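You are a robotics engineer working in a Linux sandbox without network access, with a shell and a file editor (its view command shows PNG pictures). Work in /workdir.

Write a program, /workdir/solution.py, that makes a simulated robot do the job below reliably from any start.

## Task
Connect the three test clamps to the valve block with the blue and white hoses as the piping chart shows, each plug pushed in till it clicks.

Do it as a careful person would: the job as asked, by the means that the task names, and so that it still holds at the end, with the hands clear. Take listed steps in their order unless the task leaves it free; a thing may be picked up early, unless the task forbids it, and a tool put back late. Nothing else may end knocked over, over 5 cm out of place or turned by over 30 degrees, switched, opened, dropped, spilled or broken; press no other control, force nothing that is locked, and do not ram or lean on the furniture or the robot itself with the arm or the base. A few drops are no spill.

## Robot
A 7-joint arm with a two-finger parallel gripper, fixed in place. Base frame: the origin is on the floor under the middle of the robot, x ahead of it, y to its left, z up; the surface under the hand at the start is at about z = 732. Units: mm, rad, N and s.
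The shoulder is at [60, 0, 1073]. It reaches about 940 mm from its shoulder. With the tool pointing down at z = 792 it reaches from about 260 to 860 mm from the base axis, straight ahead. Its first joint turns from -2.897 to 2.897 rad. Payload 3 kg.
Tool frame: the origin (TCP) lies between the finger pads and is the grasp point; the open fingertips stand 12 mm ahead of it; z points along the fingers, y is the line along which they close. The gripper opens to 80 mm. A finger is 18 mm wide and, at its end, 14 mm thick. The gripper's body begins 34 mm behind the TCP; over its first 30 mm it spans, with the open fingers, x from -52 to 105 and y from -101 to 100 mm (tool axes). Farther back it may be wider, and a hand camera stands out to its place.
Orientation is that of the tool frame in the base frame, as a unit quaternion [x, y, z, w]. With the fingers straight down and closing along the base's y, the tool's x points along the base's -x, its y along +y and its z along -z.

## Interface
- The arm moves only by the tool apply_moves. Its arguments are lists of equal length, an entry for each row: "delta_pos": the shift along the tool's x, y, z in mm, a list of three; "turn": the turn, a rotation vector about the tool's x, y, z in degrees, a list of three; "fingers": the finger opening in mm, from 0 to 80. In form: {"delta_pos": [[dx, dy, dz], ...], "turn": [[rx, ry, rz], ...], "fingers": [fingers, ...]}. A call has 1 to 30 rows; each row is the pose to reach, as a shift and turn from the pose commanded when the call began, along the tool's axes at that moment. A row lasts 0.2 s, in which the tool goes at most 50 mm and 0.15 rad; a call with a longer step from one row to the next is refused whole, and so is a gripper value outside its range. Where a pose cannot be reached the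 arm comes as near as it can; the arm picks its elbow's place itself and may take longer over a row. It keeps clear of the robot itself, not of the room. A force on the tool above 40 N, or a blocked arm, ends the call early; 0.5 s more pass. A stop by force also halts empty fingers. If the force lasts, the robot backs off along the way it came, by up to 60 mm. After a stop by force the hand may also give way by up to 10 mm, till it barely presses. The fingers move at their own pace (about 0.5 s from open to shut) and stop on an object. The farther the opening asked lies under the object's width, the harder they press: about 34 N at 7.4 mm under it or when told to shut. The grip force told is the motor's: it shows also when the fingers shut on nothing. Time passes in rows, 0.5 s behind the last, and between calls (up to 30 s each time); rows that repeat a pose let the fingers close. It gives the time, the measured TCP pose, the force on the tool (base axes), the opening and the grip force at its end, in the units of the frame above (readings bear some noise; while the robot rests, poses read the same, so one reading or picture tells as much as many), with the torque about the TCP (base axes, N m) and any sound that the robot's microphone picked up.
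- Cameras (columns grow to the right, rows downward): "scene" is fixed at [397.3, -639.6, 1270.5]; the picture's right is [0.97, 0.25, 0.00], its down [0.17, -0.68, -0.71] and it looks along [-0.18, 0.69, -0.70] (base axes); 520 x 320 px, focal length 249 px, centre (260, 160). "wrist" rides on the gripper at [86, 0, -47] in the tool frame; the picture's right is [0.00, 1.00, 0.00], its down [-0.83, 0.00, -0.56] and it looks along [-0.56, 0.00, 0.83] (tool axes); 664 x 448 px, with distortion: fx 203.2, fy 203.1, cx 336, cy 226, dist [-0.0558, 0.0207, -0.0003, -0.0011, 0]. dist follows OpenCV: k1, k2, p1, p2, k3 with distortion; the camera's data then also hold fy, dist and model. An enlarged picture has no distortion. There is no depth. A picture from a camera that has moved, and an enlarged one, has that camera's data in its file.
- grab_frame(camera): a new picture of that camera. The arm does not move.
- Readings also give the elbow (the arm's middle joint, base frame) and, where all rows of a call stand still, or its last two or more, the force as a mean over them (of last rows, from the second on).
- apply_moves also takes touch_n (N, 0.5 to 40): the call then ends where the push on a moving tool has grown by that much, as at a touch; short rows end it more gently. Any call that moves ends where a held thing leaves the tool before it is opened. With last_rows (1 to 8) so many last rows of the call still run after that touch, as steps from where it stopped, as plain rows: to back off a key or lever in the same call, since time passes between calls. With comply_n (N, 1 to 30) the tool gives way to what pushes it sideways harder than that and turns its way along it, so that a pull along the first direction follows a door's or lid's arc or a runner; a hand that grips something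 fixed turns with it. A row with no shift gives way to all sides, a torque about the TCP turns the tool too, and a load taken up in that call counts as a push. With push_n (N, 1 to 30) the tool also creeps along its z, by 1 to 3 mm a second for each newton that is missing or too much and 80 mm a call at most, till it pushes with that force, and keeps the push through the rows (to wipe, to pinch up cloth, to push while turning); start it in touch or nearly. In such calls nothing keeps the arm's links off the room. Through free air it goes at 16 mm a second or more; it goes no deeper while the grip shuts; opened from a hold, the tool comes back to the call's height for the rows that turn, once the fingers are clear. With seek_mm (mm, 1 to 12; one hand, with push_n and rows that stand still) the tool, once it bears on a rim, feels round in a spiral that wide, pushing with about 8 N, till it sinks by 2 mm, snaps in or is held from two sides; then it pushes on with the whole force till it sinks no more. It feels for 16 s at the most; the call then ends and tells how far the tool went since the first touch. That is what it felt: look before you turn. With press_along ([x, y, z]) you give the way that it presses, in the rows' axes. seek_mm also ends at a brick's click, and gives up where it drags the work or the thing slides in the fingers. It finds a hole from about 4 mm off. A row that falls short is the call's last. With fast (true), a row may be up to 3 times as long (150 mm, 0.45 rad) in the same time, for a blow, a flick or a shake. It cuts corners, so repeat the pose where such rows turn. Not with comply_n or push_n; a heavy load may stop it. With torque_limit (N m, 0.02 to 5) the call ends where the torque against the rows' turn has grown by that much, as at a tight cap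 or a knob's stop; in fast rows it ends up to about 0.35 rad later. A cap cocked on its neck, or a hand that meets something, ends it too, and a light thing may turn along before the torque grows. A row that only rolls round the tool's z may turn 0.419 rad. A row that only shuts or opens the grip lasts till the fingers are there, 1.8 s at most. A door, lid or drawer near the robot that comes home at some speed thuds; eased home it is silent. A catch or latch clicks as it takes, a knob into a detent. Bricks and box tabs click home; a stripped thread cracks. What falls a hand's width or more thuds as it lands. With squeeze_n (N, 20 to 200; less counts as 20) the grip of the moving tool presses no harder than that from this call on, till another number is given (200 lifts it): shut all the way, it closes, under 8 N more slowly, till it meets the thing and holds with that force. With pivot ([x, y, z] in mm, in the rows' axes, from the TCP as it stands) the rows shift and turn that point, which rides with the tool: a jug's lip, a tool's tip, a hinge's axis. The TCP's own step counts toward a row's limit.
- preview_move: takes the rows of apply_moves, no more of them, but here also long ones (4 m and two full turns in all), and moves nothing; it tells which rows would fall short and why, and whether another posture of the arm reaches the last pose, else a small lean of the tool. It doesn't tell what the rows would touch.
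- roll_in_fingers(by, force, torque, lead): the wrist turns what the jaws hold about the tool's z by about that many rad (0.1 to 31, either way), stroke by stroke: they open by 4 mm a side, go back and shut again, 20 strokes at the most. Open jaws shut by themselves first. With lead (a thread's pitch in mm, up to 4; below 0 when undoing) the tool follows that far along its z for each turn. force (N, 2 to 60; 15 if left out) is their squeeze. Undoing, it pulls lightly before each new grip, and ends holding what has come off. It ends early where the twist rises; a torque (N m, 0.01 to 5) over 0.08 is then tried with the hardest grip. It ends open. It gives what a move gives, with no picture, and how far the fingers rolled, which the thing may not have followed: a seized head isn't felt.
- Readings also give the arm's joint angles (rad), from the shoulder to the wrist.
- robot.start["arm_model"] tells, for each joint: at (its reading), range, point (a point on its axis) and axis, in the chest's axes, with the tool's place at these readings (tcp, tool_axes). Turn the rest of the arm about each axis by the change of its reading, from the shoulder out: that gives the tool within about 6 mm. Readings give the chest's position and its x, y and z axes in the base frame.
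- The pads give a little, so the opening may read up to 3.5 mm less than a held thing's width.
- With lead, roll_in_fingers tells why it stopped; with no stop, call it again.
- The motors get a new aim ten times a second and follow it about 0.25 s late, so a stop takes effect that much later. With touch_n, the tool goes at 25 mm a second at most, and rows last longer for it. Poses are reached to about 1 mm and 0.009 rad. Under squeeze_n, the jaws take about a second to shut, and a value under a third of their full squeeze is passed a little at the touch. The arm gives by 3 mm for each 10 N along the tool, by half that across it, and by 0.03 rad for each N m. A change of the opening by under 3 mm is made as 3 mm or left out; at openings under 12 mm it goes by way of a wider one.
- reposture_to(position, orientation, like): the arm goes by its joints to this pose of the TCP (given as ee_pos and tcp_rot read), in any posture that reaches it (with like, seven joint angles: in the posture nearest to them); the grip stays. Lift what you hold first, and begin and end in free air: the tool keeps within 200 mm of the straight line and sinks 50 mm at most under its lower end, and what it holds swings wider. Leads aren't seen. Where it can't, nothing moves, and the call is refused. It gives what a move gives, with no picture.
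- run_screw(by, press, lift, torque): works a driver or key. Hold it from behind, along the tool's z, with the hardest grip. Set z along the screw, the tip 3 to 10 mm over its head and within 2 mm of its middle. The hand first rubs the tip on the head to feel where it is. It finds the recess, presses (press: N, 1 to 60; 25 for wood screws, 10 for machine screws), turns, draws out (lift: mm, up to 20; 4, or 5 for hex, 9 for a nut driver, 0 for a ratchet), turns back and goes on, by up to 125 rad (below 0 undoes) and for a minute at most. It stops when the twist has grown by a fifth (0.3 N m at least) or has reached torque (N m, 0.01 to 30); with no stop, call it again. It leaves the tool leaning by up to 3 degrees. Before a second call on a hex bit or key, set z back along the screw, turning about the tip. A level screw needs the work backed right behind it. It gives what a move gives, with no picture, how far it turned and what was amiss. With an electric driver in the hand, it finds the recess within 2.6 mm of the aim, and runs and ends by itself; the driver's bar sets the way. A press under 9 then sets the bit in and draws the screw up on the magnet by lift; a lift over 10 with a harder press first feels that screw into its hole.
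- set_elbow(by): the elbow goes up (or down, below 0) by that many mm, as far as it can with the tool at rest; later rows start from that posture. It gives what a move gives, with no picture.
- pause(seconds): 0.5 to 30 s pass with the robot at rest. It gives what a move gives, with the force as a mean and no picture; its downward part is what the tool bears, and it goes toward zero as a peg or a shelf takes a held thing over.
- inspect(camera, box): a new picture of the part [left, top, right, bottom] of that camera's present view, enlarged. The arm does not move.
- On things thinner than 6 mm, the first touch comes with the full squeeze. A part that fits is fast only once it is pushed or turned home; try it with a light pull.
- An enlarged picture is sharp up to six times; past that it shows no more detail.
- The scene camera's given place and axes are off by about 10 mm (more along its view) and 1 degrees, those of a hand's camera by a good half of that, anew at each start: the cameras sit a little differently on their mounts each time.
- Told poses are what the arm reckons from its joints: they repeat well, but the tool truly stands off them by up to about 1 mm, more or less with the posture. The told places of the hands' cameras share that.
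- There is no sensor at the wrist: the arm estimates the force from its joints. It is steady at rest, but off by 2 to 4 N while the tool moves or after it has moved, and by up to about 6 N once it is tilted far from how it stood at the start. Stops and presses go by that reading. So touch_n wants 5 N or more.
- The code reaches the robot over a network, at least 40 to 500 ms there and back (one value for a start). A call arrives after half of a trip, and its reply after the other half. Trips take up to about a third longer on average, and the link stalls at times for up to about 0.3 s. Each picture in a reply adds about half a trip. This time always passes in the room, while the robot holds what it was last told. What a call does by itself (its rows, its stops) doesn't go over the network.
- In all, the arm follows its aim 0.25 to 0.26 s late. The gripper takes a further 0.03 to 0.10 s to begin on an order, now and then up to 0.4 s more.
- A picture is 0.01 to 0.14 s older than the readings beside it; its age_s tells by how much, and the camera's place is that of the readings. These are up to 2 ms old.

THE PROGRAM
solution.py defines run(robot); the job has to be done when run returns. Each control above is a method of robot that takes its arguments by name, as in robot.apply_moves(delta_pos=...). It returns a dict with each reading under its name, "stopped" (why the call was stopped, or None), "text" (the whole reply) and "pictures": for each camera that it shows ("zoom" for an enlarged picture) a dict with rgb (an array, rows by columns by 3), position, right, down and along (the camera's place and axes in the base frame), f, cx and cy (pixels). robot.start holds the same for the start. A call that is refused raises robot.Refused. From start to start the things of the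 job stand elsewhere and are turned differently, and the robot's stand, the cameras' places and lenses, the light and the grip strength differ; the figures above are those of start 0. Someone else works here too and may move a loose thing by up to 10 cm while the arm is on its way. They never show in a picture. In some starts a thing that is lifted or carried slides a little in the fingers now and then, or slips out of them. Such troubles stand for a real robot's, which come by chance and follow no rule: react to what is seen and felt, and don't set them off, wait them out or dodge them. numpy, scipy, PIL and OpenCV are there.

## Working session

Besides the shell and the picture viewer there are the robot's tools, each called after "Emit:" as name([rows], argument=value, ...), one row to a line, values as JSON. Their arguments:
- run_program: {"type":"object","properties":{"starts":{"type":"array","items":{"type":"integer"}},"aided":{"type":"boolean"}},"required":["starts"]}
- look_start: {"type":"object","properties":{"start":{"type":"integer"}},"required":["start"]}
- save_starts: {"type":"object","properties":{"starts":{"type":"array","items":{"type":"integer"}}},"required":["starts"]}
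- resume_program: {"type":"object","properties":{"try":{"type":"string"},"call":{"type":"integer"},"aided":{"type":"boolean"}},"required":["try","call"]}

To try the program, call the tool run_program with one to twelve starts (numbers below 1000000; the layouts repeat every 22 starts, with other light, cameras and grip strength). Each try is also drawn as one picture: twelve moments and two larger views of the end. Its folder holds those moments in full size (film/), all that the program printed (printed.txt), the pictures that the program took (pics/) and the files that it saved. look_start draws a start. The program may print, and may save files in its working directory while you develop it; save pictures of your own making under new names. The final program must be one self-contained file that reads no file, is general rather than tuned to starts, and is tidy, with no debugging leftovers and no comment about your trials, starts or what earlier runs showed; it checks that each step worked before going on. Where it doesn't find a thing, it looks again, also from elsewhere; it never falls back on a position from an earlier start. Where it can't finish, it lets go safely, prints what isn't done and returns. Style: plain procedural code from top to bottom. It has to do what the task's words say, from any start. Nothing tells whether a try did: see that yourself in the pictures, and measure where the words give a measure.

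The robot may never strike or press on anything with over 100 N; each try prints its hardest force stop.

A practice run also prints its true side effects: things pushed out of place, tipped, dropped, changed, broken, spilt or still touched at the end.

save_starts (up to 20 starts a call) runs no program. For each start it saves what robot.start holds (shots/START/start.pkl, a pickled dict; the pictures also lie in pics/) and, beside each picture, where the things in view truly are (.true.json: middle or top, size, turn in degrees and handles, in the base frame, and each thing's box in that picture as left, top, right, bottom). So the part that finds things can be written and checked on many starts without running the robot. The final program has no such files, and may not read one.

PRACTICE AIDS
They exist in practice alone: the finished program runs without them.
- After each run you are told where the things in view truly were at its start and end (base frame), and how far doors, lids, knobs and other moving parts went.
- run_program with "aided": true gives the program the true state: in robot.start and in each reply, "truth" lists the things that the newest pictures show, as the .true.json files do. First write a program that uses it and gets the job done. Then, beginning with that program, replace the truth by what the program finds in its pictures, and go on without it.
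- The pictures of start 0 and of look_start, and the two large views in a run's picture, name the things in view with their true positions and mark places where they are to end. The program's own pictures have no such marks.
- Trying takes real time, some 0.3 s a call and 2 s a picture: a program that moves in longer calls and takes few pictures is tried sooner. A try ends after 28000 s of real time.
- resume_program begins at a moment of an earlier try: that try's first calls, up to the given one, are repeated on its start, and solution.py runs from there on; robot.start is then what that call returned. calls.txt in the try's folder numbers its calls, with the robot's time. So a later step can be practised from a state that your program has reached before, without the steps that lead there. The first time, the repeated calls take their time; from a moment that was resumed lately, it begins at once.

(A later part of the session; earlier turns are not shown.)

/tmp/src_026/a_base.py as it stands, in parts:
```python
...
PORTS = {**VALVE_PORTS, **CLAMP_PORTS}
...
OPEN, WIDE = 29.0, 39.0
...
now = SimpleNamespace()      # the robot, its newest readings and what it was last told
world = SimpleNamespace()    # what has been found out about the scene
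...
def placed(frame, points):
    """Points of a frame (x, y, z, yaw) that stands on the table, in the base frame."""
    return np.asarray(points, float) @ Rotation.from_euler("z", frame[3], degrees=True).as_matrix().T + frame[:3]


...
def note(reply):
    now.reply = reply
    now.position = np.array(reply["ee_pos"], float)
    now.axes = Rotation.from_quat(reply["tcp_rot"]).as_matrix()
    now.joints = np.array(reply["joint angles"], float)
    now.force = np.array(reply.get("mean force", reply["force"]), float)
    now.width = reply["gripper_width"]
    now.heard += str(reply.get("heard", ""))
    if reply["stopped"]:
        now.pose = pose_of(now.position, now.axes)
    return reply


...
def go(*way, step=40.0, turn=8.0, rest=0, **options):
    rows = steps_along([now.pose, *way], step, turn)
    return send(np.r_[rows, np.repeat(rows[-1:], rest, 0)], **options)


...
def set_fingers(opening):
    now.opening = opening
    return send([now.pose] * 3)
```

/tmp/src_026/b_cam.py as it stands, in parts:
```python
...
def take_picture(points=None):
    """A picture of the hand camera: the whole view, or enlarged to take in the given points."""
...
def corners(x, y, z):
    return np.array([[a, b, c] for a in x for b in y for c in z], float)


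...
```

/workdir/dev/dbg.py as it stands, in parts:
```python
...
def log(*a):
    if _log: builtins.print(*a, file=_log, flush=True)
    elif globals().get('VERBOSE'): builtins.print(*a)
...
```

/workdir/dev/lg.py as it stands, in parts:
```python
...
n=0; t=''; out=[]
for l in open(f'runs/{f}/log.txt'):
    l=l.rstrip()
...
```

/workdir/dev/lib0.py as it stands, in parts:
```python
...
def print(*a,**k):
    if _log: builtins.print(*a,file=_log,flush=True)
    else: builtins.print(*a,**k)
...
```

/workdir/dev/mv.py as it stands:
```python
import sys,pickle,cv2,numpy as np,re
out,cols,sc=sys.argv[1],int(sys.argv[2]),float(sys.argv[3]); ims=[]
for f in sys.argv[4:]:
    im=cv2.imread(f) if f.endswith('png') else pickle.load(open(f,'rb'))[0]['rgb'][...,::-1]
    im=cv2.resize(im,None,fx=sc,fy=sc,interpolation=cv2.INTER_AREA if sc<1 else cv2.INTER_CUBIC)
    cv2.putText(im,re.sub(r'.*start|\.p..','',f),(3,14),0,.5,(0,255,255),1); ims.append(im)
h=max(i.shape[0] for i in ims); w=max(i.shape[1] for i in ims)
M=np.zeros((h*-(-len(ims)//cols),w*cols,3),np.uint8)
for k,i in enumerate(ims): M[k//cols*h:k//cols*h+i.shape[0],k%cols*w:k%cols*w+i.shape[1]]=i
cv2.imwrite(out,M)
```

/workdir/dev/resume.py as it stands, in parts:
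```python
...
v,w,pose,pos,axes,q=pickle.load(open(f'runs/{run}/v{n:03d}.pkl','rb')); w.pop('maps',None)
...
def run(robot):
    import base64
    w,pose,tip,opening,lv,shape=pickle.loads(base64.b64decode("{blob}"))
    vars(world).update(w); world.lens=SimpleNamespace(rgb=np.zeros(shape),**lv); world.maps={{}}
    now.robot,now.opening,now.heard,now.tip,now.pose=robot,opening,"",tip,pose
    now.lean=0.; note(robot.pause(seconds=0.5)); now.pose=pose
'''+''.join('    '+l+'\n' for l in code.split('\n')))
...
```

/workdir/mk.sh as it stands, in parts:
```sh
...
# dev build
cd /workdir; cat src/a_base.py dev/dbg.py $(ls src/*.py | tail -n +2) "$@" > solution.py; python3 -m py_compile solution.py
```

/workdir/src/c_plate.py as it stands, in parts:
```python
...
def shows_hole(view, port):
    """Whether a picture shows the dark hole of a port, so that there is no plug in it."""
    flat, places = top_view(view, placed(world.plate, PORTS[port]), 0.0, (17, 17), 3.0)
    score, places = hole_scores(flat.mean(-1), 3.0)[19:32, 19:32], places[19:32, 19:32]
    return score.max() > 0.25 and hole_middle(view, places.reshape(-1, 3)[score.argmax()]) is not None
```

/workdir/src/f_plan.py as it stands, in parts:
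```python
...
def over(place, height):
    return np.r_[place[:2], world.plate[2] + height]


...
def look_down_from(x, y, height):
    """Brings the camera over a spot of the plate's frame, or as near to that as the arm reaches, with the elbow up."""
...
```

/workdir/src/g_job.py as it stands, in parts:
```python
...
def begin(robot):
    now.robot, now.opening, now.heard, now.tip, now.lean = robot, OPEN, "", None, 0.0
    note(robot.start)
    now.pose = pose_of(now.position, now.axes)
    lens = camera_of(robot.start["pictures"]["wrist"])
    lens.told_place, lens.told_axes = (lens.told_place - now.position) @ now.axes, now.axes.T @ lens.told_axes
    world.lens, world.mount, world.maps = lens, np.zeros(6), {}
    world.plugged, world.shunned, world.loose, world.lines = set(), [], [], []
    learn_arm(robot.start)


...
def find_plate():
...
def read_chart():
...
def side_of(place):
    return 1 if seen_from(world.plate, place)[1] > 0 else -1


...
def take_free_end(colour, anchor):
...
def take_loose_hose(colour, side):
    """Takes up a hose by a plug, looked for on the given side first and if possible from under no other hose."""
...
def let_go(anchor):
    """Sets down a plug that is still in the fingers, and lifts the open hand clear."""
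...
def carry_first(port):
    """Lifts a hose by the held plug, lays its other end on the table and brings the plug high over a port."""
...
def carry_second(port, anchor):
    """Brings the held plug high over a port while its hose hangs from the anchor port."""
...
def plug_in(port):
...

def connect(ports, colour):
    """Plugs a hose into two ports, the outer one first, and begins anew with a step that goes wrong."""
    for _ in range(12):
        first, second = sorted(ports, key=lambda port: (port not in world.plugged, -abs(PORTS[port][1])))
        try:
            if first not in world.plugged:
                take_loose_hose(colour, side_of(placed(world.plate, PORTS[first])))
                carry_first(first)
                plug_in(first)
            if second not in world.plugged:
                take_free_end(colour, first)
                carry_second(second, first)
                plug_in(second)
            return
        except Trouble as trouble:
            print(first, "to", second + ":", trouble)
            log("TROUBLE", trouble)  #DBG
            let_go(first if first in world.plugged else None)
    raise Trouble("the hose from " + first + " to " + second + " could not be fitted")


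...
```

```bash
cd /workdir && python3 - <<'E'
def sub(f,a,b):
    s=open(f).read(); assert s.count(a)==1,(f,a,s.count(a)); open(f,'w').write(s.replace(a,b))
G='src/g_job.py'
s=open(G).read()
s=s[:s.index('def connect')]+'''# ---------------------------------------------------------------- the job

def fit_next_plug(valve, clamp, colour):
    """Fits one plug of a line's hose: the outer one first, as its hose then reaches out to bare table."""
    first, second = sorted((valve, clamp), key=lambda port: (port not in world.plugged, -abs(PORTS[port][1])))
    anchor = first if first in world.plugged else None
    log("=====", first, second, colour, anchor)  #DBG
    try:
        if anchor is None:
            take_loose_hose(colour, side_of(placed(world.plate, PORTS[first])))
            carry_first(first)
            plug_in(first)
        else:
            take_free_end(colour, anchor)
            carry_second(second, anchor)
            plug_in(second)
    except (Trouble, now.robot.Refused) as trouble:
        print(f"{valve} to {clamp}: {trouble}; trying again")
        log("TROUBLE", trouble)  #DBG
        let_go(anchor)


def check_ports():
    """Looks at the ports from above and strikes off those whose plug has come out."""
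    now.popped = False
    for x, y in ((0, 90), (-40, 0), (0, -90)):
        look_down_from(x, y, 400)
        view = take_picture(placed(world.plate, corners((-100, 100), (-170, 170), (55,))))
        world.plugged -= {port for port in world.plugged if shows_hole(view, port)}
    log("check", sorted(set(PORTS) - world.plugged))  #DBG


def lines_left():
    return [line for line in world.lines if not set(line[:2]) <= world.plugged]


def run(robot):
    begin(robot)
    try:
        find_plate()
        world.lines = read_chart()
    except (Trouble, robot.Refused) as trouble:
        print("No hose is connected:", trouble)
        return
    for _ in range(40):
        try:
            if now.popped or not lines_left():
                check_ports()
            if not lines_left():
                print("All six hoses are connected.")
                return
            fit_next_plug(*lines_left()[0])
        except (Trouble, robot.Refused) as trouble:
            print(trouble)
            log("TROUBLE2", trouble)  #DBG
    set_fingers(WIDE)
    go(np.r_[over(now.pose, 300.0), now.pose[3:]], step=10.0, touch_n=15)
    print("Not connected:", ", ".join(f"{valve} to {clamp}" for valve, clamp, _ in lines_left()) or "none, but the last check failed")
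'''
open(G,'w').write(s)
sub(G,'''now.robot, now.opening, now.heard, now.tip, now.lean = robot, OPEN, "", None, 0.0''','''now.robot, now.opening, now.heard, now.popped, now.tip, now.lean = robot, OPEN, "", False, None, 0.0''')
sub('src/a_base.py','''    now.heard += str(reply.get("heard", ""))
''','''    now.heard += str(reply.get("heard", ""))
    now.popped |= "pop" in str(reply.get("heard", ""))
''')
sub('dev/resume.py','now.lean=0.;','now.lean=0.; now.popped=False;')
E
./mk.sh; grep -rhoE "heard[^,]{0,60}" runs/0[12]*/calls.txt | sort | uniq -c | sort -rn | head; grep -rhE "^send" runs/0[12]*/log.txt | sed 's/.*\] *//' | cut -c1-100| sed 's/row [0-9]*/row N/' | sort | uniq -c | sort -rn | head -20
```

```text
   2115 
    128 stopped in row N: the force on the tool changed by as much as was asked; the commanded pose now lies
     65 snap
      5 stopped in row N: the force on the tool changed by as much as was asked; the commanded pose now lie
      5 stopped in row N: the arm was blocked (forearm on something outside); the commanded pose is now the 
      4 stopped in row N: the force on the tool passed its limit at 40 N (the readings are from after the st
      2 stopped in row N: the held thing left the tool; the commanded pose is now the measured one 
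      1 thud
      1 stopped in row N: the held thing left the tool; the commanded pose is now the measured one thud
      1 stopped in row N: the force on the tool passed its limit at 50 N (the readings are from after the st
      1 stopped in row N: the force on the tool passed its limit at 47 N (the readings are from after the st
      1 stopped in row N: the force on the tool passed its limit at 45 N (the readings are from after the st
      1 pop, thud, thud, thud
      1 pop
```

Emit:
run_program(starts=[0,1,8,5])

```text
start 0: the program ran to its end; ended at 1490 s after 717 calls; force stops 2, the hardest at 47 N; side effects: none; picture: runs/027_start0/film.png
truly, at the start (base frame, mm): blue test hose middle [443.0, 248.0, 724.0]; blue hose plug middle [557.0, 248.0, 728.0], turned 170.0 degrees; blue hose plug middle [549.0, 207.0, 728.0], turned 170.0 degrees; blue test hose middle [443.0, 411.0, 725.0]; blue hose plug middle [542.0, 467.0, 728.0], turned -162.0 degrees; blue hose plug middle [554.0, 429.0, 729.0], turned -62.0 degrees; blue test hose middle [706.0, -250.0, 729.0]; blue hose plug middle [807.0, -201.0, 728.0], turned 162.0 degrees; blue hose plug middle [793.0, -241.0, 728.0], turned 156.0 degrees; white test hose middle [575.0, 394.0, 724.0]; white hose plug middle [677.0, 344.0, 728.0], turned 144.0 degrees; white hose plug middle [652.0, 310.0, 728.0], turned 144.0 degrees; white test hose middle [579.0, -260.0, 724.0]; white hose plug middle [688.0, -227.0, 728.0], turned -172.0 degrees; white hose plug middle [692.0, -268.0, 728.0], turned -176.0 degrees; white test hose middle [641.0, -385.0, 724.0]
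truly, at the end (base frame, mm): blue test hose middle [591.0, 89.0, 841.0]; blue hose plug middle [488.0, 142.0, 797.0], turned 146.0 degrees; blue hose plug middle [622.0, 24.0, 783.0], turned 61.0 degrees; blue test hose middle [526.0, 122.0, 810.0]; blue hose plug middle [622.0, 124.0, 783.0], turned 51.0 degrees; blue hose plug middle [488.0, 24.0, 794.0], turned 127.0 degrees; blue test hose middle [558.0, -30.0, 840.0]; blue hose plug middle [488.0, -94.0, 794.0], turned -160.0 degrees; blue hose plug middle [622.0, -76.0, 783.0], turned -103.0 degrees; white test hose middle [540.0, 49.0, 872.0]; white hose plug middle [622.0, 76.0, 784.0], turned -114.0 degrees; white hose plug middle [488.0, -24.0, 795.0], turned -126.0 degrees; white test hose middle [564.0, -99.0, 886.0]; white hose plug middle [622.0, -124.0, 783.0], turned -95.0 degrees; white hose plug middle [488.0, -142.0, 794.0], turned -155.0 degrees; white test hose middle [549.0, 55.0, 878.0]
1A to Y OUT: the plug was taken badly; trying again
1B to Y IN: the plug was taken badly; trying again
2A to X OUT: the plug did not click into port X OUT; trying again
2A to X OUT: the plug did not click into port X OUT; trying again
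2A to X OUT: no blue hose was found that can be taken; trying again
2A to X OUT: the hose could not be moved aside; trying again
2A to X OUT: the plug was held up or lost on its way; trying again
All six hoses are connected.

start 1: the program ran to its end; ended at 815 s after 340 calls; force stops 0; side effects: none; picture: runs/027_start1/film.png
truly, at the start (base frame, mm): blue test hose middle [533.0, 273.0, 724.0]; blue hose plug middle [629.0, 323.0, 728.0], turned -152.0 degrees; blue hose plug middle [649.0, 286.0, 728.0], turned -153.0 degrees; blue test hose middle [666.0, 507.0, 724.0]; blue hose plug middle [779.0, 498.0, 728.0], turned 165.0 degrees; blue hose plug middle [768.0, 458.0, 728.0], turned 165.0 degrees; blue test hose middle [686.0, -237.0, 724.0]; blue hose plug middle [797.0, -261.0, 728.0], turned 157.0 degrees; blue hose plug middle [780.0, -300.0, 728.0], turned 157.0 degrees; white test hose middle [692.0, 374.0, 724.0]; white hose plug middle [805.0, 364.0, 728.0], turned 164.0 degrees; white hose plug middle [793.0, 323.0, 728.0], turned 164.0 degrees; white test hose middle [600.0, -161.0, 724.0]; white hose plug middle [717.0, -153.0, 728.0], turned 158.0 degrees; white hose plug middle [701.0, -192.0, 728.0], turned 156.0 degrees; white test hose middle [618.0, -323.0, 724.0]
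truly, at the end (base frame, mm): blue test hose middle [637.0, 158.0, 863.0]; blue hose plug middle [538.0, 192.0, 794.0], turned -139.0 degrees; blue hose plug middle [672.0, 74.0, 783.0], turned -164.0 degrees; blue test hose middle [628.0, 68.0, 802.0]; blue hose plug middle [538.0, 74.0, 794.0], turned -73.0 degrees; blue hose plug middle [672.0, 174.0, 783.0], turned -111.0 degrees; blue test hose middle [619.0, -11.0, 888.0]; blue hose plug middle [672.0, -26.0, 783.0], turned -105.0 degrees; blue hose plug middle [538.0, -44.0, 794.0], turned -156.0 degrees; white test hose middle [585.0, 134.0, 838.0]; white hose plug middle [672.0, 126.0, 783.0], turned -115.0 degrees; white hose plug middle [538.0, 26.0, 794.0], turned -106.0 degrees; white test hose middle [595.0, -35.0, 872.0]; white hose plug middle [672.0, -74.0, 783.0], turned -105.0 degrees; white hose plug middle [538.0, -92.0, 794.0], turned -152.0 degrees; white test hose middle [624.0, 103.0, 871.0]
3A to Z OUT: the plug was taken badly; trying again
All six hoses are connected.

start 8: the program ran to its end; ended at 1323 s after 536 calls; force stops 1, the hardest at 40 N; side effects: none; picture: runs/027_start8/film.png
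truly, at the start (base frame, mm): blue test hose middle [584.0, 231.0, 724.0]; blue hose plug middle [696.0, 247.0, 728.0], turned 177.0 degrees; blue hose plug middle [694.0, 205.0, 728.0], turned 177.0 degrees; blue test hose middle [626.0, 410.0, 724.0]; blue hose plug middle [734.0, 442.0, 728.0], turned -174.0 degrees; blue hose plug middle [739.0, 401.0, 728.0], turned -174.0 degrees; blue test hose middle [611.0, -312.0, 726.0]; blue hose plug middle [720.0, -288.0, 728.0], turned 2.0 degrees; blue hose plug middle [725.0, -329.0, 728.0], turned -179.0 degrees; white test hose middle [564.0, 318.0, 724.0]; white hose plug middle [676.0, 345.0, 728.0], turned -175.0 degrees; white hose plug middle [674.0, 308.0, 728.0], turned -177.0 degrees; white test hose middle [622.0, -259.0, 726.0]; white hose plug middle [721.0, -202.0, 728.0], turned -161.0 degrees; white hose plug middle [734.0, -242.0, 728.0], turned -157.0 degrees; white test hose middle [713.0, -456.0, 724.0]
truly, at the end (base frame, mm): blue test hose middle [628.0, 106.0, 870.0]; blue hose plug middle [538.0, 142.0, 794.0], turned -113.0 degrees; blue hose plug middle [672.0, 24.0, 783.0], turned -171.0 degrees; blue test hose middle [628.0, 17.0, 800.0]; blue hose plug middle [538.0, 24.0, 794.0], turned -119.0 degrees; blue hose plug middle [672.0, 124.0, 783.0], turned -101.0 degrees; blue test hose middle [619.0, -66.0, 890.0]; blue hose plug middle [672.0, -76.0, 783.0], turned -116.0 degrees; blue hose plug middle [538.0, -94.0, 794.0], turned -161.0 degrees; white test hose middle [592.0, 66.0, 859.0]; white hose plug middle [538.0, -24.0, 794.0], turned -96.0 degrees; white hose plug middle [672.0, 76.0, 783.0], turned -115.0 degrees; white test hose middle [507.0, -100.0, 804.0]; white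 hose plug middle [549.0, -208.0, 736.0], turned 24.0 degrees; white hose plug middle [538.0, -142.0, 794.0], turned 11.0 degrees; white test hose middle [609.0, 63.0, 877.0]
1B to Y IN: the plug was taken badly; trying again
1B to Y IN: the plug was taken badly; trying again
3A to Z OUT: the plug was taken badly; trying again
3A to Z OUT: the plug was taken badly; trying again
3B to Z IN: no white hose was found that can be taken; trying again
3B to Z IN: the plug was taken badly; trying again
3B to Z IN: there is no way to the hose in port Z IN; trying again
3B to Z IN: there is no way to the hose in port Z IN; trying again
3B to Z IN: there is no way to the hose in port Z IN; trying again
3B to Z IN: there is no way to the hose in port Z IN; trying again
3B to Z IN: there is no way to the hose in port Z IN; trying again
3B to Z IN: there is no way to the hose in port Z IN; trying again
3B to Z IN: there is no way to the hose in port Z IN; trying again
3B to Z IN: there is no way to the hose in port Z IN; trying again
3B to Z IN: there is no way to the hose in port Z IN; trying again
3B to Z IN: there is no way to the hose in port Z IN; trying again
3B to Z IN: there is no way to the hose in port Z IN; trying again
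3B to Z IN: there is no way to the hose in port Z IN; trying again
3B to Z IN: there is no way to the hose in port Z IN; trying again
3B to Z IN: there is no way to the hose in port Z IN; trying again
3B to Z IN: there is no way to the hose in port Z IN; trying again
3B to Z IN: there is no way to the hose in port Z IN; trying again
3B to Z IN: there is no way to the hose in port Z IN; trying again
3B to Z IN: there is no way to the hose in port Z IN; trying again
3B to Z IN: there is no way to the hose in port Z IN; trying again
3B to Z IN: there is no way to the hose in port Z IN; trying again
3B to Z IN: there is no way to the hose in port Z IN; trying again
3B to Z IN: there is no way to the hose in port Z IN; trying again
3B to Z IN: there is no way to the hose in port Z IN; trying again
Not connected: 3B to Z IN

start 5: the program ran to its end; ended at 1503 s after 697 calls; force stops 2, the hardest at 67 N; side effects: none; picture: runs/027_start5/film.png
truly, at the start (base frame, mm): blue test hose middle [523.0, 298.0, 724.0]; blue hose plug middle [577.0, 259.0, 728.0], turned -161.0 degrees; blue hose plug middle [587.0, 218.0, 728.0], turned -168.0 degrees; blue test hose middle [362.0, 516.0, 724.0]; blue hose plug middle [468.0, 557.0, 728.0], turned -170.0 degrees; blue hose plug middle [475.0, 515.0, 728.0], turned -171.0 degrees; blue test hose middle [344.0, -205.0, 724.0]; blue hose plug middle [457.0, -208.0, 728.0], turned 168.0 degrees; blue hose plug middle [449.0, -249.0, 728.0], turned 168.0 degrees; white test hose middle [471.0, 469.0, 724.0]; white hose plug middle [587.0, 451.0, 728.0], turned 142.0 degrees; white hose plug middle [561.0, 418.0, 728.0], turned 141.0 degrees; white test hose middle [474.0, -103.0, 724.0];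 white hose plug middle [583.0, -76.0, 728.0], turned 152.0 degrees; white hose plug middle [562.0, -112.0, 728.0], turned 148.0 degrees; white test hose middle [326.0, -391.0, 724.0]
truly, at the end (base frame, mm): blue test hose middle [440.0, 226.0, 821.0]; blue hose plug middle [338.0, 242.0, 794.0], turned -116.0 degrees; blue hose plug middle [472.0, 124.0, 783.0], turned -116.0 degrees; blue test hose middle [438.0, 146.0, 812.0]; blue hose plug middle [472.0, 224.0, 783.0], turned -118.0 degrees; blue hose plug middle [338.0, 124.0, 794.0], turned -59.0 degrees; blue test hose middle [431.0, -247.0, 726.0]; blue hose plug middle [297.0, -236.0, 728.0], turned -27.0 degrees; blue hose plug middle [533.0, -332.0, 728.0], turned 137.0 degrees; white test hose middle [427.0, 89.0, 807.0]; white hose plug middle [472.0, 176.0, 783.0], turned -110.0 degrees; white hose plug middle [338.0, 76.0, 794.0], turned 124.0 degrees; white test hose middle [473.0, -101.0, 724.0]; white hose plug middle [583.0, -76.0, 728.0], turned 151.0 degrees; white hose plug middle [562.0, -112.0, 728.0], turned 150.0 degrees; white test hose middle [411.0, 126.0, 825.0]
1A to Y OUT: the plug was taken badly; trying again
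2A to X OUT: there is no way to port X OUT; trying again
2A to X OUT: there is no way to port X OUT; trying again
2B to X IN: the plug was taken badly; trying again
2B to X IN: the plug was taken badly; trying again
2B to X IN: the plug was taken badly; trying again
2B to X IN: the plug was taken badly; trying again
2B to X IN: there is no way to port X IN; trying again
3A to Z OUT: there is no way to port Z OUT; trying again
3A to Z OUT: there is no way to port Z OUT; trying again
3A to Z OUT: there is no way to port Z OUT; trying again
3A to Z OUT: there is no way to port Z OUT; trying again
3A to Z OUT: there is no way to port Z OUT; trying again
3A to Z OUT: there is no way to port Z OUT; trying again
3A to Z OUT: there is no way to port Z OUT; trying again
3A to Z OUT: the plug was taken badly; trying again
3A to Z OUT: there is no way to port Z OUT; trying again
3A to Z OUT: there is no way to port Z OUT; trying again
3A to Z OUT: there is no way to port Z OUT; trying again
3A to Z OUT: there is no way to port Z OUT; trying again
3A to Z OUT: there is no way to port Z OUT; trying again
3A to Z OUT: there is no way to port Z OUT; trying again
3A to Z OUT: there is no way to port Z OUT; trying again
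3A to Z OUT: there is no way to port Z OUT; trying again
3A to Z OUT: there is no way to port Z OUT; trying again
3A to Z OUT: there is no way to port Z OUT; trying again
3A to Z OUT: there is no way to port Z OUT; trying again
3A to Z OUT: there is no way to port Z OUT; trying again
3A to Z OUT: there is no way to port Z OUT; trying again
3A to Z OUT: there is no way to port Z OUT; trying again
3A to Z OUT: there is no way to port Z OUT; trying again
Not connected: 3A to Z OUT, 3B to Z IN
```

```bash
cd /workdir && cat > dev/lc.py <<'E'
"""very compact log: lc.py run_start [from to]"""
import sys,re
f=sys.argv[1]; a=int(sys.argv[2]) if len(sys.argv)>2 else 0; b=int(sys.argv[3]) if len(sys.argv)>3 else 9999
n=0; t=''; steps=[]; cur=None
for l in open(f'runs/{f}/log.txt'):
    l=re.sub(r'\s+',' ',l.rstrip()); l=re.sub(r'(\.\d)\d+',r'\1',l)
    if l.startswith('picture'): n=int(l.split()[1]); continue
    if l.startswith('====='): cur=[n,f'#{n+1} t{t[:-2]} '+l[6:].replace('None','-')+':']; steps.append(cur); continue
    if l.startswith('send'): t=l.split()[3]
    if cur is None: continue
    w=l.split()
    if l.startswith('send'):
        m=re.search(r'(passed its limit at \d+|blocked \([^)]*\)|left the tool|pop|thud|crack)',l)
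        if m: cur.append(f'!!{m.group(1)}@#{n}')
    elif l.startswith('took'): cur.append(f'took({w[2]},{w[4]})')
    elif l.startswith('held'): cur.append(f'#{n}[{w[1]} {w[3]}{w[4]} L{w[6]}'+(f' c{w[8]}' if float(w[8])<.6 else '')+']')
    elif l.startswith('depth'): cur.append('d'+w[1]+('S' if 'snap' in l else '')+(('m'+l.split('moved ')[1].replace(' ','',1) if 'moved' in l else '')))
    elif l.startswith('aside'): cur.append(f'aside#{n}')
    elif l.startswith('HOOKED'): cur.append(f'HOOK#{n}')
    elif l.startswith('TROUBLE'): cur.append('=> '+l[8:])
    elif l.startswith('check'): cur.append(l)
last=None
for s in steps:
    if a<=s[0]+1<=b:
        line=' '.join(s[1:]); key=line.split('=>')[-1] if '=>' in line else None
        if key and key==last and 'no way' in key: print('.',end=''); continue
        last=key; print(line)
E
python3 dev/lc.py 027_start0; python3 dev/lc.py 027_start1;  python3 dev/lc.py 027_start8; python3 dev/lc.py 027_start5
```

```text
#7 t20 1A Y OUT blue -: aside#7 took(2.3,14.4) #10[39.7 -3.1(-10.6) L-1.9] #11[40.6 -9.6(-9.6) L-0.0] d6.5 d8.8 d9.8 d14.3S
#12 t93 1A Y OUT blue 1A: took(1.3,14.4) #15[44.4 -9.8(-9.6) L-13.3] => the plug was taken badly
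#16 t121 1A Y OUT blue 1A: took(1.7,14.4) #18[38.8 -3.2(-10.0) L2.4] #19[40.0 -7.5(-9.3) L1.4] d0.8 d7.9m[-0.7-0.3] d9.7 d10.6 d10.9 d14.9S
#20 t170 1B Y IN white -: took(-0.2,14.4) #22[38.3 -3.6(-8.1) L-1.2] #23[39.4 -10.3(-8.3) L0.7] d4.1 d9.9 d14.3S
#24 t218 1B Y IN white 1B: took(1.1,14.0) #26[45.2 -5.4(-9.4) L-1.9] => the plug was taken badly
#27 t247 1B Y IN white 1B: took(0.5,14.4) #29[37.8 -5.0(-8.8) L-1.9] #30[39.1 -9.3(-9.3) L-0.0] d4.0 d10.8 d14.4S
#31 t289 X OUT 2A blue -: aside#31 took(-0.5,14.8) #34[38.7 -2.0(-7.8) L-1.9] #35[40.2 -9.5(-7.5) L2.1] d4.3 d9.4 d9.6 d9.8 d11.4 d12.2 d13.0 d14.5 #36[35.5 -16.8(-8.6) L3.6] d0.8 d8.2m[-4.4-0.2] d9.2 d9.6 d9.6 d10.5 d11.0 d11.5 d11.7 #37[33.5 -16.3(-14.3) L4.3] d3.5 d9.1 d9.1 d9.1 d9.5 d9.6 d9.7 d10.0 => the plug did not click into port X OUT
#38 t483 X OUT 2A blue -: took(-0.2,14.4) #40[38.5 -2.6(-8.1) L0.3] #41[39.7 -9.9(-7.9) L2.1] d4.0 d9.6 d10.1 d10.2 d10.6 d10.9 d11.3 d11.6 #42[37.3 -9.0(-9.0) L2.1] d3.6 d9.0 d9.1 d9.1 d9.3 d9.6 d9.6 d9.6 #43[37.0 -11.0(-9.0) L2.1] d3.1 d9.2 d9.2 d9.3 d9.0 d9.3 d9.3 d9.3 => the plug did not click into port X OUT
#44 t640 X OUT 2A blue -: aside#44 aside#45 aside#46 aside#47 => no blue hose was found that can be taken
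#48 t735 X OUT 2A blue -: aside#48 aside#49 aside#50 !!passed its limit at 40@#50 => the hose could not be moved aside
#51 t800 X OUT 2A blue -: aside#51 took(0.6,14.8) #54[38.0 1.1(-8.9) L7.4] #55[39.5 -2.4(-6.4) L5.7] d4.4 d8.1 d8.6 d8.6 d9.8 d10.5 d11.0 d12.2 #56[36.7 -6.2(-4.2) L6.4] d2.2 d8.2m[-0.21.1] d9.3 d9.5 d9.5 d9.8 d9.7 d10.6 d11.5 #57[34.4 -5.3(-5.3) L7.2] d5.3 d9.7 d13.8S HOOK#57 HOOK#57 HOOK#57 HOOK#57 HOOK#57 HOOK#57 HOOK#57
#58 t983 X OUT 2A blue X OUT: took(-0.3,14.4) #61[40.4 -1.7(-8.0) L1.0] !!passed its limit at 47@#61 => the plug was held up or lost on its way
#62 t1021 X OUT 2A blue X OUT: took(3.4,14.4) #64[38.9 -5.9(-11.7) L1.7] #65[39.6 -13.4(-11.4) L2.9] d0.4 d12.6m[-9.67.5] #66[39.6 -11.0(-12.5) L2.9] d4.5 d9.1 d9.8 d11.1 d17.4S
#67 t1083 X IN 2B white -: took(-0.5,14.4) #70[38.0 -4.0(-7.8) L-0.4] #71[40.5 -16.3(-8.3) L6.4 c0.2] #72[39.8 -10.3(-8.3) L3.6] d4.4 d9.7 d9.9 d9.9 d10.9 d16.5S
#73 t1162 X IN 2B white X IN: aside#73 took(-0.0,14.4) #76[37.7 -4.3(-8.3) L1.0] #77[38.4 -9.2(-8.7) L1.4] d5.6 d9.2 d10.0 d14.2S
#78 t1238 Z OUT 3A blue -: took(1.7,14.4) #80[39.2 -6.2(-10.0) L1.0] #81[40.5 -10.5(-10.5) L-1.4] d4.5 d9.2 d11.3 d16.1S
#82 t1293 Z OUT 3A blue Z OUT: aside#82 took(-0.7,14.4) #85[39.6 -4.6(-7.6) L0.3] #86[41.3 -8.4(-8.4) L-0.7] d2.8 d10.1 d14.3S
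#87 t1360 Z IN 3B white -: aside#87 took(-1.1,14.4) #90[37.5 -3.2(-7.2) L0.3] #91[39.2 -11.6(-7.6) L5.0] d4.6 d10.1 d10.7 d10.8 d14.9S
#92 t1433 Z IN 3B white Z IN: took(-0.0,15.2) #94[35.9 -4.3(-8.3) L5.3] #95[37.8 -8.7(-8.7) L4.3] d2.3 d9.1m[-0.7-0.1] d9.9 d14.0S check []
#7 t23 1A Y OUT blue -: took(-0.8,14.5) #9[38.5 -2.8(-7.5) L0.3] #10[39.2 -7.9(-7.6) L-0.0] d3.7 d10.1 d14.3S
#11 t72 1A Y OUT blue 1A: took(1.1,14.5) #13[37.0 -4.2(-9.4) L1.7] #14[38.6 -9.3(-9.3) L3.6] d2.8 d10.0 d14.4S
#15 t119 1B Y IN white -: took(0.2,14.3) #17[38.9 -4.0(-8.5) L-0.4] #18[39.7 -10.7(-8.7) L2.1] d3.6 d10.0 d14.5S HOOK#18 HOOK#18
#19 t180 1B Y IN white 1B: aside#19 took(-0.1,14.6) #22[40.7 -3.0(-8.2) L-6.2] #23[42.3 -8.4(-8.1) L-0.7] d5.7 d9.5 d10.6 d14.8S
#24 t248 X OUT 2A blue -: aside#24 took(0.1,14.4) #27[37.7 -3.9(-8.4) L-0.4] #28[39.0 -12.6(-8.6) L4.3] d3.7 d9.4 d10.2 d10.2 d14.4S
#29 t333 X OUT 2A blue X OUT: took(-0.8,14.3) #31[39.5 -2.5(-7.5) L2.4] #32[41.3 -7.5(-7.5) L2.1] d1.0 d8.7m[-1.50.1] d9.2 d9.9 d10.7 d15.3S
#33 t389 X IN 2B white -: took(-1.9,14.7) #36[38.3 -2.9(-6.4) L1.0] #37[39.9 -9.0(-7.0) L4.3] d4.2 d10.2 d14.6S
#38 t452 X IN 2B white X IN: took(-2.0,14.6) #40[39.4 -2.3(-6.3) L1.7] #41[40.9 -6.7(-6.7) L0.7] d1.0 d9.6m[-0.9-0.6] d9.9 d10.4 d14.8S
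#42 t504 Z OUT 3A blue -: took(0.2,14.5) #44[38.9 -4.8(-8.5) L-1.2] #45[39.8 -9.3(-9.0) L0.7] d4.3 d10.0 d14.8S
#46 t560 Z OUT 3A blue Z OUT: aside#46 took(0.1,14.7) #49[39.2 -12.4(-8.4) L-14.8] => the plug was taken badly
#50 t617 Z OUT 3A blue Z OUT: took(0.3,14.6) #52[38.6 -4.6(-8.6) L-1.2] #53[40.3 -11.0(-9.0) L1.4] d3.5 d10.5 d11.1 d15.1S
#54 t662 Z IN 3B white -: took(0.9,14.5) #56[38.8 -5.2(-9.2) L-1.2] #57[39.9 -11.6(-9.6) L2.1] d0.8 d8.5m[-3.50.1] d9.7 d10.0 d10.4 d14.5S
#58 t727 Z IN 3B white Z IN: aside#58 took(-0.4,14.6) #61[36.7 -3.2(-7.9) L1.7] #62[38.0 -10.0(-8.0) L2.9] d0.8 d9.2m[-1.20.1] d10.0 d10.9 d14.5S check []
#7 t25 1A Y OUT blue -: took(0.2,14.4) #9[36.2 -3.8(-8.5) L1.7] #10[37.1 -9.1(-8.6) L0.7] d0.7 d9.8m[2.5 -0.9] d10.4 d11.2 d15.3S
#11 t91 1A Y OUT blue 1A: took(0.2,14.4) #13[41.0 -4.5(-8.5) L-1.9] #14[42.2 -7.2(-8.9) L-6.4] d4.8 d8.7 d9.6 d9.9 d15.1S
#15 t149 1B Y IN white -: aside#15 took(0.7,14.4) #18[36.2 -3.5(-9.0) L1.0] #19[37.3 -10.8(-8.8) L3.6] d3.2 d10.2 d10.7 d15.4S HOOK#19 HOOK#19
#20 t248 1B Y IN white 1B: took(-2.3,14.5) #22[46.2 -0.3(-6.0) L-4.0] => the plug was taken badly
#23 t279 1B Y IN white 1B: took(-2.2,14.5) #25[45.7 -1.4(-6.1) L-3.3] => the plug was taken badly
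#26 t310 1B Y IN white 1B: took(-1.8,14.5) #28[43.4 -0.8(-6.5) L-2.6] #29[45.2 -7.0(-6.2) L-2.1] d0.6 d14.1m[4.56.7] #30[43.5 -1.1(-6.6) L4.3] d4.1 d8.5 d8.6 d8.7 d11.4 d15.9S
#31 t387 X OUT 2A blue -: aside#31 !!passed its limit at 40@#31 took(0.0,14.4) #34[37.7 -3.3(-8.3) L0.3] #35[38.6 -8.6(-8.3) L2.1] d3.8 d8.5 d9.2 d9.4 d14.9S
#36 t480 X OUT 2A blue X OUT: took(0.3,14.3) #38[39.7 -3.1(-8.6) L-0.4] #39[40.7 -10.4(-8.4) L1.4] d1.7 d9.1m[-0.10.2] d10.1 d10.7 d15.9S
#40 t534 X IN 2B white -: took(-0.6,14.5) #43[37.4 -3.5(-7.7) L0.3] #44[38.4 -8.0(-8.0) L1.4] d6.2 d9.8 d11.3 d15.3S
#45 t599 X IN 2B white X IN: took(2.5,14.2) #47[37.9 -8.8(-10.8) L3.9] #48[38.9 -12.0(-12.0) L2.9] d5.1 d9.8 d10.4 d11.8 d18.3S
#49 t654 Z OUT 3A blue -: took(-1.5,14.6) #51[37.9 -1.8(-6.8) L-0.4] #52[38.3 -7.1(-6.8) L-0.0] d4.6 d10.1 d14.6S
#53 t712 Z OUT 3A blue Z OUT: took(-0.9,14.4) #55[48.1 -5.7(-7.4) L-12.6] => the plug was taken badly
#56 t743 Z OUT 3A blue Z OUT: took(-0.9,14.4) #58[20.6 -21.4(-7.4) L-38.4 c0.0] => the plug was taken badly
#59 t769 Z OUT 3A blue Z OUT: took(-1.1,14.5) #61[43.3 -2.0(-7.2) L-6.9] #62[45.2 -9.1(-7.1) L-5.7] d1.4 d10.2m[0.70.1] d10.4 d11.3 d15.7S
#63 t820 Z IN 3B white -: aside#63 aside#64 aside#65 aside#66 => no white hose was found that can be taken
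#67 t917 Z IN 3B white -: aside#67 aside#68 took(-0.3,14.4) #71[39.0 -6.0(-8.0) L-28.4 c0.5] => the plug was taken badly
#72 t990 Z IN 3B white -: took(-0.2,14.4) #74[37.2 -1.9(-8.1) L4.6] #75[38.7 -7.6(-7.6) L5.0] d4.4 d10.4 d16.1S
#76 t1044 Z IN 3B white Z IN: => there is no way to the hose in port Z IN
......................#7 t20 1A Y OUT blue -: took(0.2,14.4) #9[37.6 -3.2(-8.5) L-4.0] #10[39.7 -8.4(-8.4) L2.1] d5.7 d9.0 d9.9 d10.2 d15.8S
#11 t75 1A Y OUT blue 1A: took(-0.5,14.7) #13[45.3 -6.0(-7.8) L-21.9] => the plug was taken badly
#14 t104 1A Y OUT blue 1A: took(-0.5,14.7) #16[37.4 -1.8(-7.8) L-1.9] #17[38.9 -7.4(-7.4) L-2.9] d3.9 d13.1 d14.5S
#18 t148 1B Y IN white -: took(-1.8,14.4) #20[40.2 -2.7(-6.5) L-4.7] #21[42.2 -7.0(-7.0) L-4.3] d3.8 d9.9 d11.0 d10.9 d15.0S
#22 t199 1B Y IN white 1B: took(0.2,14.4) #24[38.2 -3.2(-8.5) L-4.0] #25[39.7 -8.4(-8.4) L-5.0] d3.7 d10.1 d10.2 d10.3 d13.8S
#26 t253 X OUT 2A blue -: aside#26 took(-1.6,14.7) #29[37.4 -1.4(-6.7) L-3.3] => there is no way to port X OUT
.#33 t321 X OUT 2A blue -: took(-1.7,14.7) #35[37.9 0.4(-6.6) L-4.7] #36[40.2 -8.0(-5.8) L-1.4] d4.7 d10.0 d11.0 d11.1 d14.6S
#37 t366 X OUT 2A blue X OUT: took(2.2,14.4) #39[40.8 -3.0(-10.5) L-2.6] #40[43.0 -11.5(-9.5) L-0.0] d5.0 d8.7 d9.7 d9.9 d15.5 HOOK#40 #41[40.6 -10.6(-10.6) L-3.6] d4.4 d8.5 d9.2 d10.1 d15.1S
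#42 t434 X IN 2B white -: took(1.1,14.4) #45[40.4 -4.6(-9.4) L-4.7] #46[42.3 -7.5(-9.5) L-6.4] d0.7 d10.9m[3.8 -0.6] d11.7 d12.3 d12.3 d16.6S
#47 t516 X IN 2B white X IN: took(0.7,14.1) #49[45.7 -3.2(-9.0) L-6.9] => the plug was taken badly !!passed its limit at 67@#49
#50 t554 X IN 2B white X IN: !!thud@#49 took(-0.5,14.4) #52[37.0 -3.8(-7.8) L-20.5] => the plug was taken badly !!passed its limit at 47@#52
#53 t587 X IN 2B white X IN: took(0.7,14.4) #55[43.9 -5.5(-9.0) L-19.8 c0.5] => the plug was taken badly !!pop@#55 !!thud@#55 check ['2B', '3A', '3B', 'X IN', 'Z IN', 'Z OUT']
#59 t638 X IN 2B white -: aside#59 took(-0.5,14.7) #62[39.3 -8.0(-7.8) L-13.3] => the plug was taken badly
#63 t679 X IN 2B white -: took(-0.4,15.0) #65[38.7 -0.1(-7.9) L-4.0] => there is no way to port X IN
#66 t699 X IN 2B white -: took(-0.9,15.0) #68[37.7 -0.1(-7.4) L-3.3] #69[39.6 -8.7(-6.5) L-2.1] d4.6 d10.8 d14.8S
#70 t748 X IN 2B white X IN: took(-0.5,14.7) #72[38.6 -2.3(-7.8) L-2.6] #73[40.2 -6.1(-7.6) L-4.3] d3.5 d9.3 d10.2 d10.4 d15.1S
#74 t797 Z OUT 3A blue -: took(-0.9,14.4) #76[37.5 -3.4(-7.4) L-3.3] => there is no way to port Z OUT
......#95 t1019 Z OUT 3A blue -: took(0.3,14.4) #97[38.2 -4.6(-8.6) L-25.5 c0.4] => the plug was taken badly
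#98 t1049 Z OUT 3A blue -: took(-0.0,14.4) #100[36.7 -3.8(-8.3) L-2.6] => there is no way to port Z OUT
..............
```

```bash
cd /workdir && f() { python3 dev/lg.py $1 $2 $3 f | grep -v '^ rate\|^ plug' | sed 's/q \[[^]]*\]//; s/stopped in row [0-9]*: the force on the tool//; s/; the commanded.*//' | cut -c1-${4:-170}; }; f 027_start0 34 35 | head -36; echo ......; f 027_start0 57 57 200
```

```text
#34 t=336.0
held 38.7 -1.5 -2.0 (-7.8) lean -1.9 clear 0.84 width 14.8
landing 90.0 [0.17 0.13 0.1 0.07 0.03 0. 0.03 0.32 0.67 1.02 1.17]
yaws [[220.0, 9.6, 1.9], [195.0, 10.4, 2.0], [180.0, 10.6, 2.5], [235.0, 8.8, 2.6], [165.0, 10.0, 3.3]]
way 72 of 120 cost 8.1 step 0.35 margin 0.35 ends [-0.14 0.29 0.37 2.55 2.11 0.46 -2.82]
send 28 t 342.7 to [ 481.16 416.37 1140.44 -124.72 -43. 0. ] err [-0.46 1.03 -0.84] F [-0.04 -0.29 -0.17] w 14.4 
send 17 t 346.7 to [482.54 136.37 920.44 235.28 -43. 0. ] err [-1.14 0.63 -0.74] F [-1. -0.8 1.1] w 14.4 
#35 t=346.7
held 40.2 -0.8 -9.5 (-7.5) lean 2.1 clear 0.81 width 14.4
send 7 t 349.0 to [482.47 134.95 830.62 235.28 -43.15 0. ] err [-0.37 1.55 -0.92] F [-0.38 0.56 0.26] w 14.4 
send 4 t 350.7 to [482.47 134.95 816.62 235.28 -43.15 0. ] err [0.23 0.45 3.68] F [-0.4 0.6 3.5] w 14.4   changed by as much as was asked
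depth 4.3
send 5 t 352.3 to [ 482.7 135.4 809.12 -124.72 -43.15 0. ] err [ 0.2 -0.1 5.98] F [-2.31 -1.03 21.41] w 14.4 
depth 9.4 [-2. -2. 21.] rock 0 torque 0.33
send 3 t 353.6 to [ 482.15 134.95 807.58 -124.72 -43.15 0. ] err [0.85 0.35 7.32] F [-2.7 -0.68 24.54] w 14.4 
depth 9.6 [-2. -1. 24.] rock 0 torque 0.35
send 3 t 354.8 to [ 481.49 134.59 807.29 -124.72 -43.15 0. ] err [1.11 0.21 7.41] F [-1.85 0.23 23.83] w 14.4 
depth 9.8 [-1. -0. 24.] rock 0 torque 0.40
send 3 t 356.0 to [ 481.07 134.5 806.72 -124.72 -43.15 0. ] err [0.93 0. 6.98] F [-0.99 -0.82 24.7 ] w 14.4 
send 2 t 357.1 to [ 482.67 136.82 807.23 -124.72 -39.15 0. ] err [ 0.33 -0.92 6.87] F [-1.3 -2.8 23.2] w 14.4 
send 4 t 358.5 to [ 479.54 132.29 806.05 -124.72 -47. 0. ] err [1.86 0.71 6.65] F [ 0.6 3.7 22.7] w 14.4 
send 4 t 359.9 to [ 481.07 134.5 806.72 -124.72 -43.15 0. ] err [ 0.93 -0.3 6.38] F [ 0.44 0.2 20.54] w 14.4 
depth 11.4 [ 1. -0. 20.] rock 4 torque 0.49
send 3 t 361.2 to [ 481.3 134.39 804.83 -124.72 -43.15 0. ] err [ 0.8 -0.29 8.27] F [-2.48 -0.49 27.37] w 14.4 
send 2 t 362.3 to [ 482.91 136.72 805.34 -124.72 -39.15 0. ] err [ 0.19 -1.22 8.26] F [-5. -3.6 28.7] w 14.4 
send 4 t 363.8 to [ 479.77 132.19 804.16 -124.72 -47. 0. ] err [1.53 0.61 7.64] F [-1.4 2.3 25.1] w 14.4 
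send 4 t 365.2 to [ 481.3 134.39 804.83 -124.72 -43.15 0. ] err [ 0.8 -0.49 7.47] F [-1.69 -0.09 23. ] w 14.4 
depth 12.2 [-1. -1. 23.] rock 4 torque 0.50
send 3 t 366.4 to [ 480.93 134.21 803.93 -124.72 -43.15 0. ] err [ 1.17 -0.41 8.27] F [-2.38 -0.18 25.99] w 14.4 
send 4 t 367.9 to [ 483.75 138.29 804.68 -124.72 -36.15 0. ] err [ 0.05 -2.09 8.62] F [-3.4 -4.6 24.6] w 14.4 
send 6 t 369.9 to [ 479.4 132.01 803.26 -124.72 -47. 0. ] err [2. 0.39 7.84] F [ 1.3 0.8 26. ] w 14.4 
send 4 t 371.3 to [ 480.93 134.21 803.93 -124.72 -43.15 0. ] err [ 0.77 -1.01 7.57] F [-1.05 -3.16 23.7 ] w 14.4 
depth 13.0 [-1. -4. 23.] rock 7 torque 0.23
send 3 t 372.5 to [ 480.73 133.15 803.3 -124.72 -43.15 0. ] err [ 0.97 -0.05 8.2 ] F [-0.26 -1.28 26.52] w 14.4 
send 4 t 374.0 to [ 483.56 137.22 804.06 -124.72 -36.15 0. ] err [ 0.14 -1.62 8.74] F [-3.9 -4.2 26.9] w 14.4 
send 6 t 375.8 to [ 479.21 130.94 802.63 -124.72 -47. 0. ] err [1.49 0.76 7.37] F [ 1.2 -0.9 21. ] w 14.8 
......
#57 t=928.3
held 34.4 -0.2 -5.3 (-5.3) lean 7.2 clear 0.81 width 15.2
send 6 t 930.4 to [491.45 134.05 824.23 295.28 -48.16 0. ] err [-0.05 0.05 -0.33] F [-0.64 -0.39 1.15] w 15.2 
send 4 t 932.1 to [491.45 134.05 810.23 295.28 -48.16 0. ] err [0.15 0.85 2.77] F [ 1. 0.6 -1.9] w 15.2   changed by as much as was asked
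depth 5.3
send 5 t 933.8 to [491.6 134.9 802.73 -64.72 -48.16 0. ] err [ 0.4 -0.5 5.67] F [-1.27 0.51 16.84] w 15.2 
depth 9.7 [-1. 1. 16.] rock 0 torque 0.06
send 3 t 935.0 to [491.42 135.16 799.73 -64.72 -48.16 0. ] err [ 0.28 -0.56 4.67] F [-0.82 0.88 11.83] w 15.2  snap
depth 13.8 [-0. 1. 11.] at rock 0 snap
send 1 t 935.9 to [491.42 135.16 799.45 -64.72 -48.16 0. ] err [ 0.28 -0.56 4.75] F [-0.9 0.6 11.8] w 15.2 
send 1 t 936.7 to [491.7 134.6 804.2 -64.72 -48.16 0. ] err [-0.1 0. 0. ] F [2.4 0.7 0.1] w 15.2 
send 3 t 938.1 to [491.7 134.6 804.2 -64.72 -48.16 0. ] err [ 0.1 -0.8 0.5] F [ 0.21 -0.11 0.88] w 28.8 
send 23 t 947.3 to [515.27 83.89 985.44 -64.72 -48.16 0. ] err [ -0.67 0.51 -11.74] F [ 0.1 1.5 -3.7] w 28.8   changed by as much as was asked
send 3 t 949.7 to [512.12 92.08 961.06 -64.48 -50.47 0.1 ] err [ 0.88 -2.38 0.94] F [-0.28 -0.07 2.34] w 28.8 
HOOKED [-1. 3.1 -5.1 0.57 -0.15 -0.18] [-0.72 3.17 -7.44] [ 0.74 0.35 -0.13] 107.77 -10.38
send 9 t 953.7 to [481.96 155.25 985.44 -64.48 -50.47 0.1 ] err [ 1.44 -1.25 -9.94] F [ 1.2 -1.8 -0.9] w 28.8   changed by as much as was asked
send 3 t 956.1 to [486.35 147.25 962.43 -64.61 -50.14 0.07] err [ 0.65 -0.85 1.57] F [0.22 0.36 2.64] w 28.8 
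HOOKED [ 0.7 -1.6 -3.1 0.7 -0.04 -0.01] [ 0.48 -1.96 -5.74] [ 0.84 0.33 -0.07] 157.15 -9.34
send 19 t 957.7 to [505.65 106.6 985.44 -64.61 15. 0. ] err [-19.35 37.9 -26.14] F [ 1.8 -0.5 -2.3] w 28.8   changed by as much as was asked
send 3 t 960.1 to [494.68 141.36 947.26 -64.18 -40.57 -0.31] err [ 0.22 -0.56 1.54] F [0.13 0.18 1.22] w 28.8 
HOOKED [ 1.6 -0.6 -2.3 0.53 -0.11 0.04] [ 1.47 -0.78 -3.52] [0.4 0.22 0.18] 133.51 1.30
send 11 t 963.1 to [464.19 204.37 985.44 -64.18 -40.57 -0.31] err [ 9.91 -20.57 -31.04] F [ 1. -0.8 -1.5] w 28.8   changed by as much as was asked
send 3 t 965.4 to [481.42 178.17 942.58 -64.7 -42.53 -0.15] err [-0.42 -0.07 1.12] F [ 0.31 -0.69 1.32] w 28.8 
HOOKED [ 1.3 -1. -2.1 0.38 -0.17 -0.05] [ 0.99 -0.31 -3.42] [ 0.32 0.15 -0.06] 95.03 7.31
send 19 t 967.0 to [500.65 137.49 985.44 -64.7 15. 0. ] err [-18.75 37.01 -45.64] F [ 0.7 -3. -2.2] w 28.8   changed by as much as was asked
send 3 t 969.4 to [485.98 163.75 930.16 -64.59 -33.43 -0.22] err [ 0.02 -0.35 1.54] F [ 0.19 -1.02 2.81] w 28.8 
HOOKED [ 1.1 -2.9 -2.6 0.59 -0.17 -0.16] [ 0.91 -1.88 -5.41] [ 0.75 0.24 -0.1 ] 144.19 -10.54
send 13 t 971.6 to [455.94 226.98 985.44 -64.59 -33.43 -0.22] err [ 17.06 -36.68 -49.74] F [ 1.2 -1.4 -3.1] w 28.8   changed by as much as was asked
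send 3 t 974.0 to [473.52 184.02 922.09 -64.86 -34.28 -0.29] err [0.58 0.68 1.81] F [1.04 0.1 1.04] w 28.8 
HOOKED [ 0.2 -2.4 -5.2 0.64 -0.04 -0.16] [-0.84 -2.5 -6.24] [ 0.7 0.2 -0.26] 118.57 -15.07
send 19 t 975.5 to [492.64 143.28 985.44 -64.86 15. 0. ] err [-18.34 36.72 -65.74] F [ 2.2 -1.6 -2.4] w 28.8   changed by as much as was asked
send 3 t 977.9 to [483.61 174.74 909.18 -64.48 -25.6 -0.58] err [0.29 0.26 1.32] F [ 0.51 -0.39 1.12] w 28.8 
HOOKED [ 2.3 -1.3 -2.6 0.47 0.05 0.28] [ 1.79 -0.91 -3.72] [0.71 0.29 0.23] 203.03 -8.25
send 15 t 983.8 to [453.45 237.91 985.44 -64.48 -25.6 -0.58] err [0.05 1.49 0.26] F [ 0.5 -0.6 0.2] w 28.8 
===== X OUT 2A blue X OUT
way 1 of 24 cost 2.5 step 0.21 margin 0.57 ends [0.14 0.36 0.31 1.41 0.01 1.65 0.44]
send 24 t 989.4 to [ 613.62 251.99 1131.68 -179.72 16.53 0. ] err [-1.62 2.81 1.32] F [-0.33 2.09 0.28] w 28.8 
```

```bash
cd /workdir && python3 dev/mv.py v/a.png 4 0.55 runs/027_start0/v0{15,35,41,58,61}.pkl runs/027_start1/v049.pkl runs/027_start8/v0{55,58,71}.pkl runs/027_start5/v0{13,52,62,97}.pkl runs/027_start0/v096.pkl runs/027_start0/v097.pkl runs/027_start8/v076.pkl
```

```text
(no output)
```

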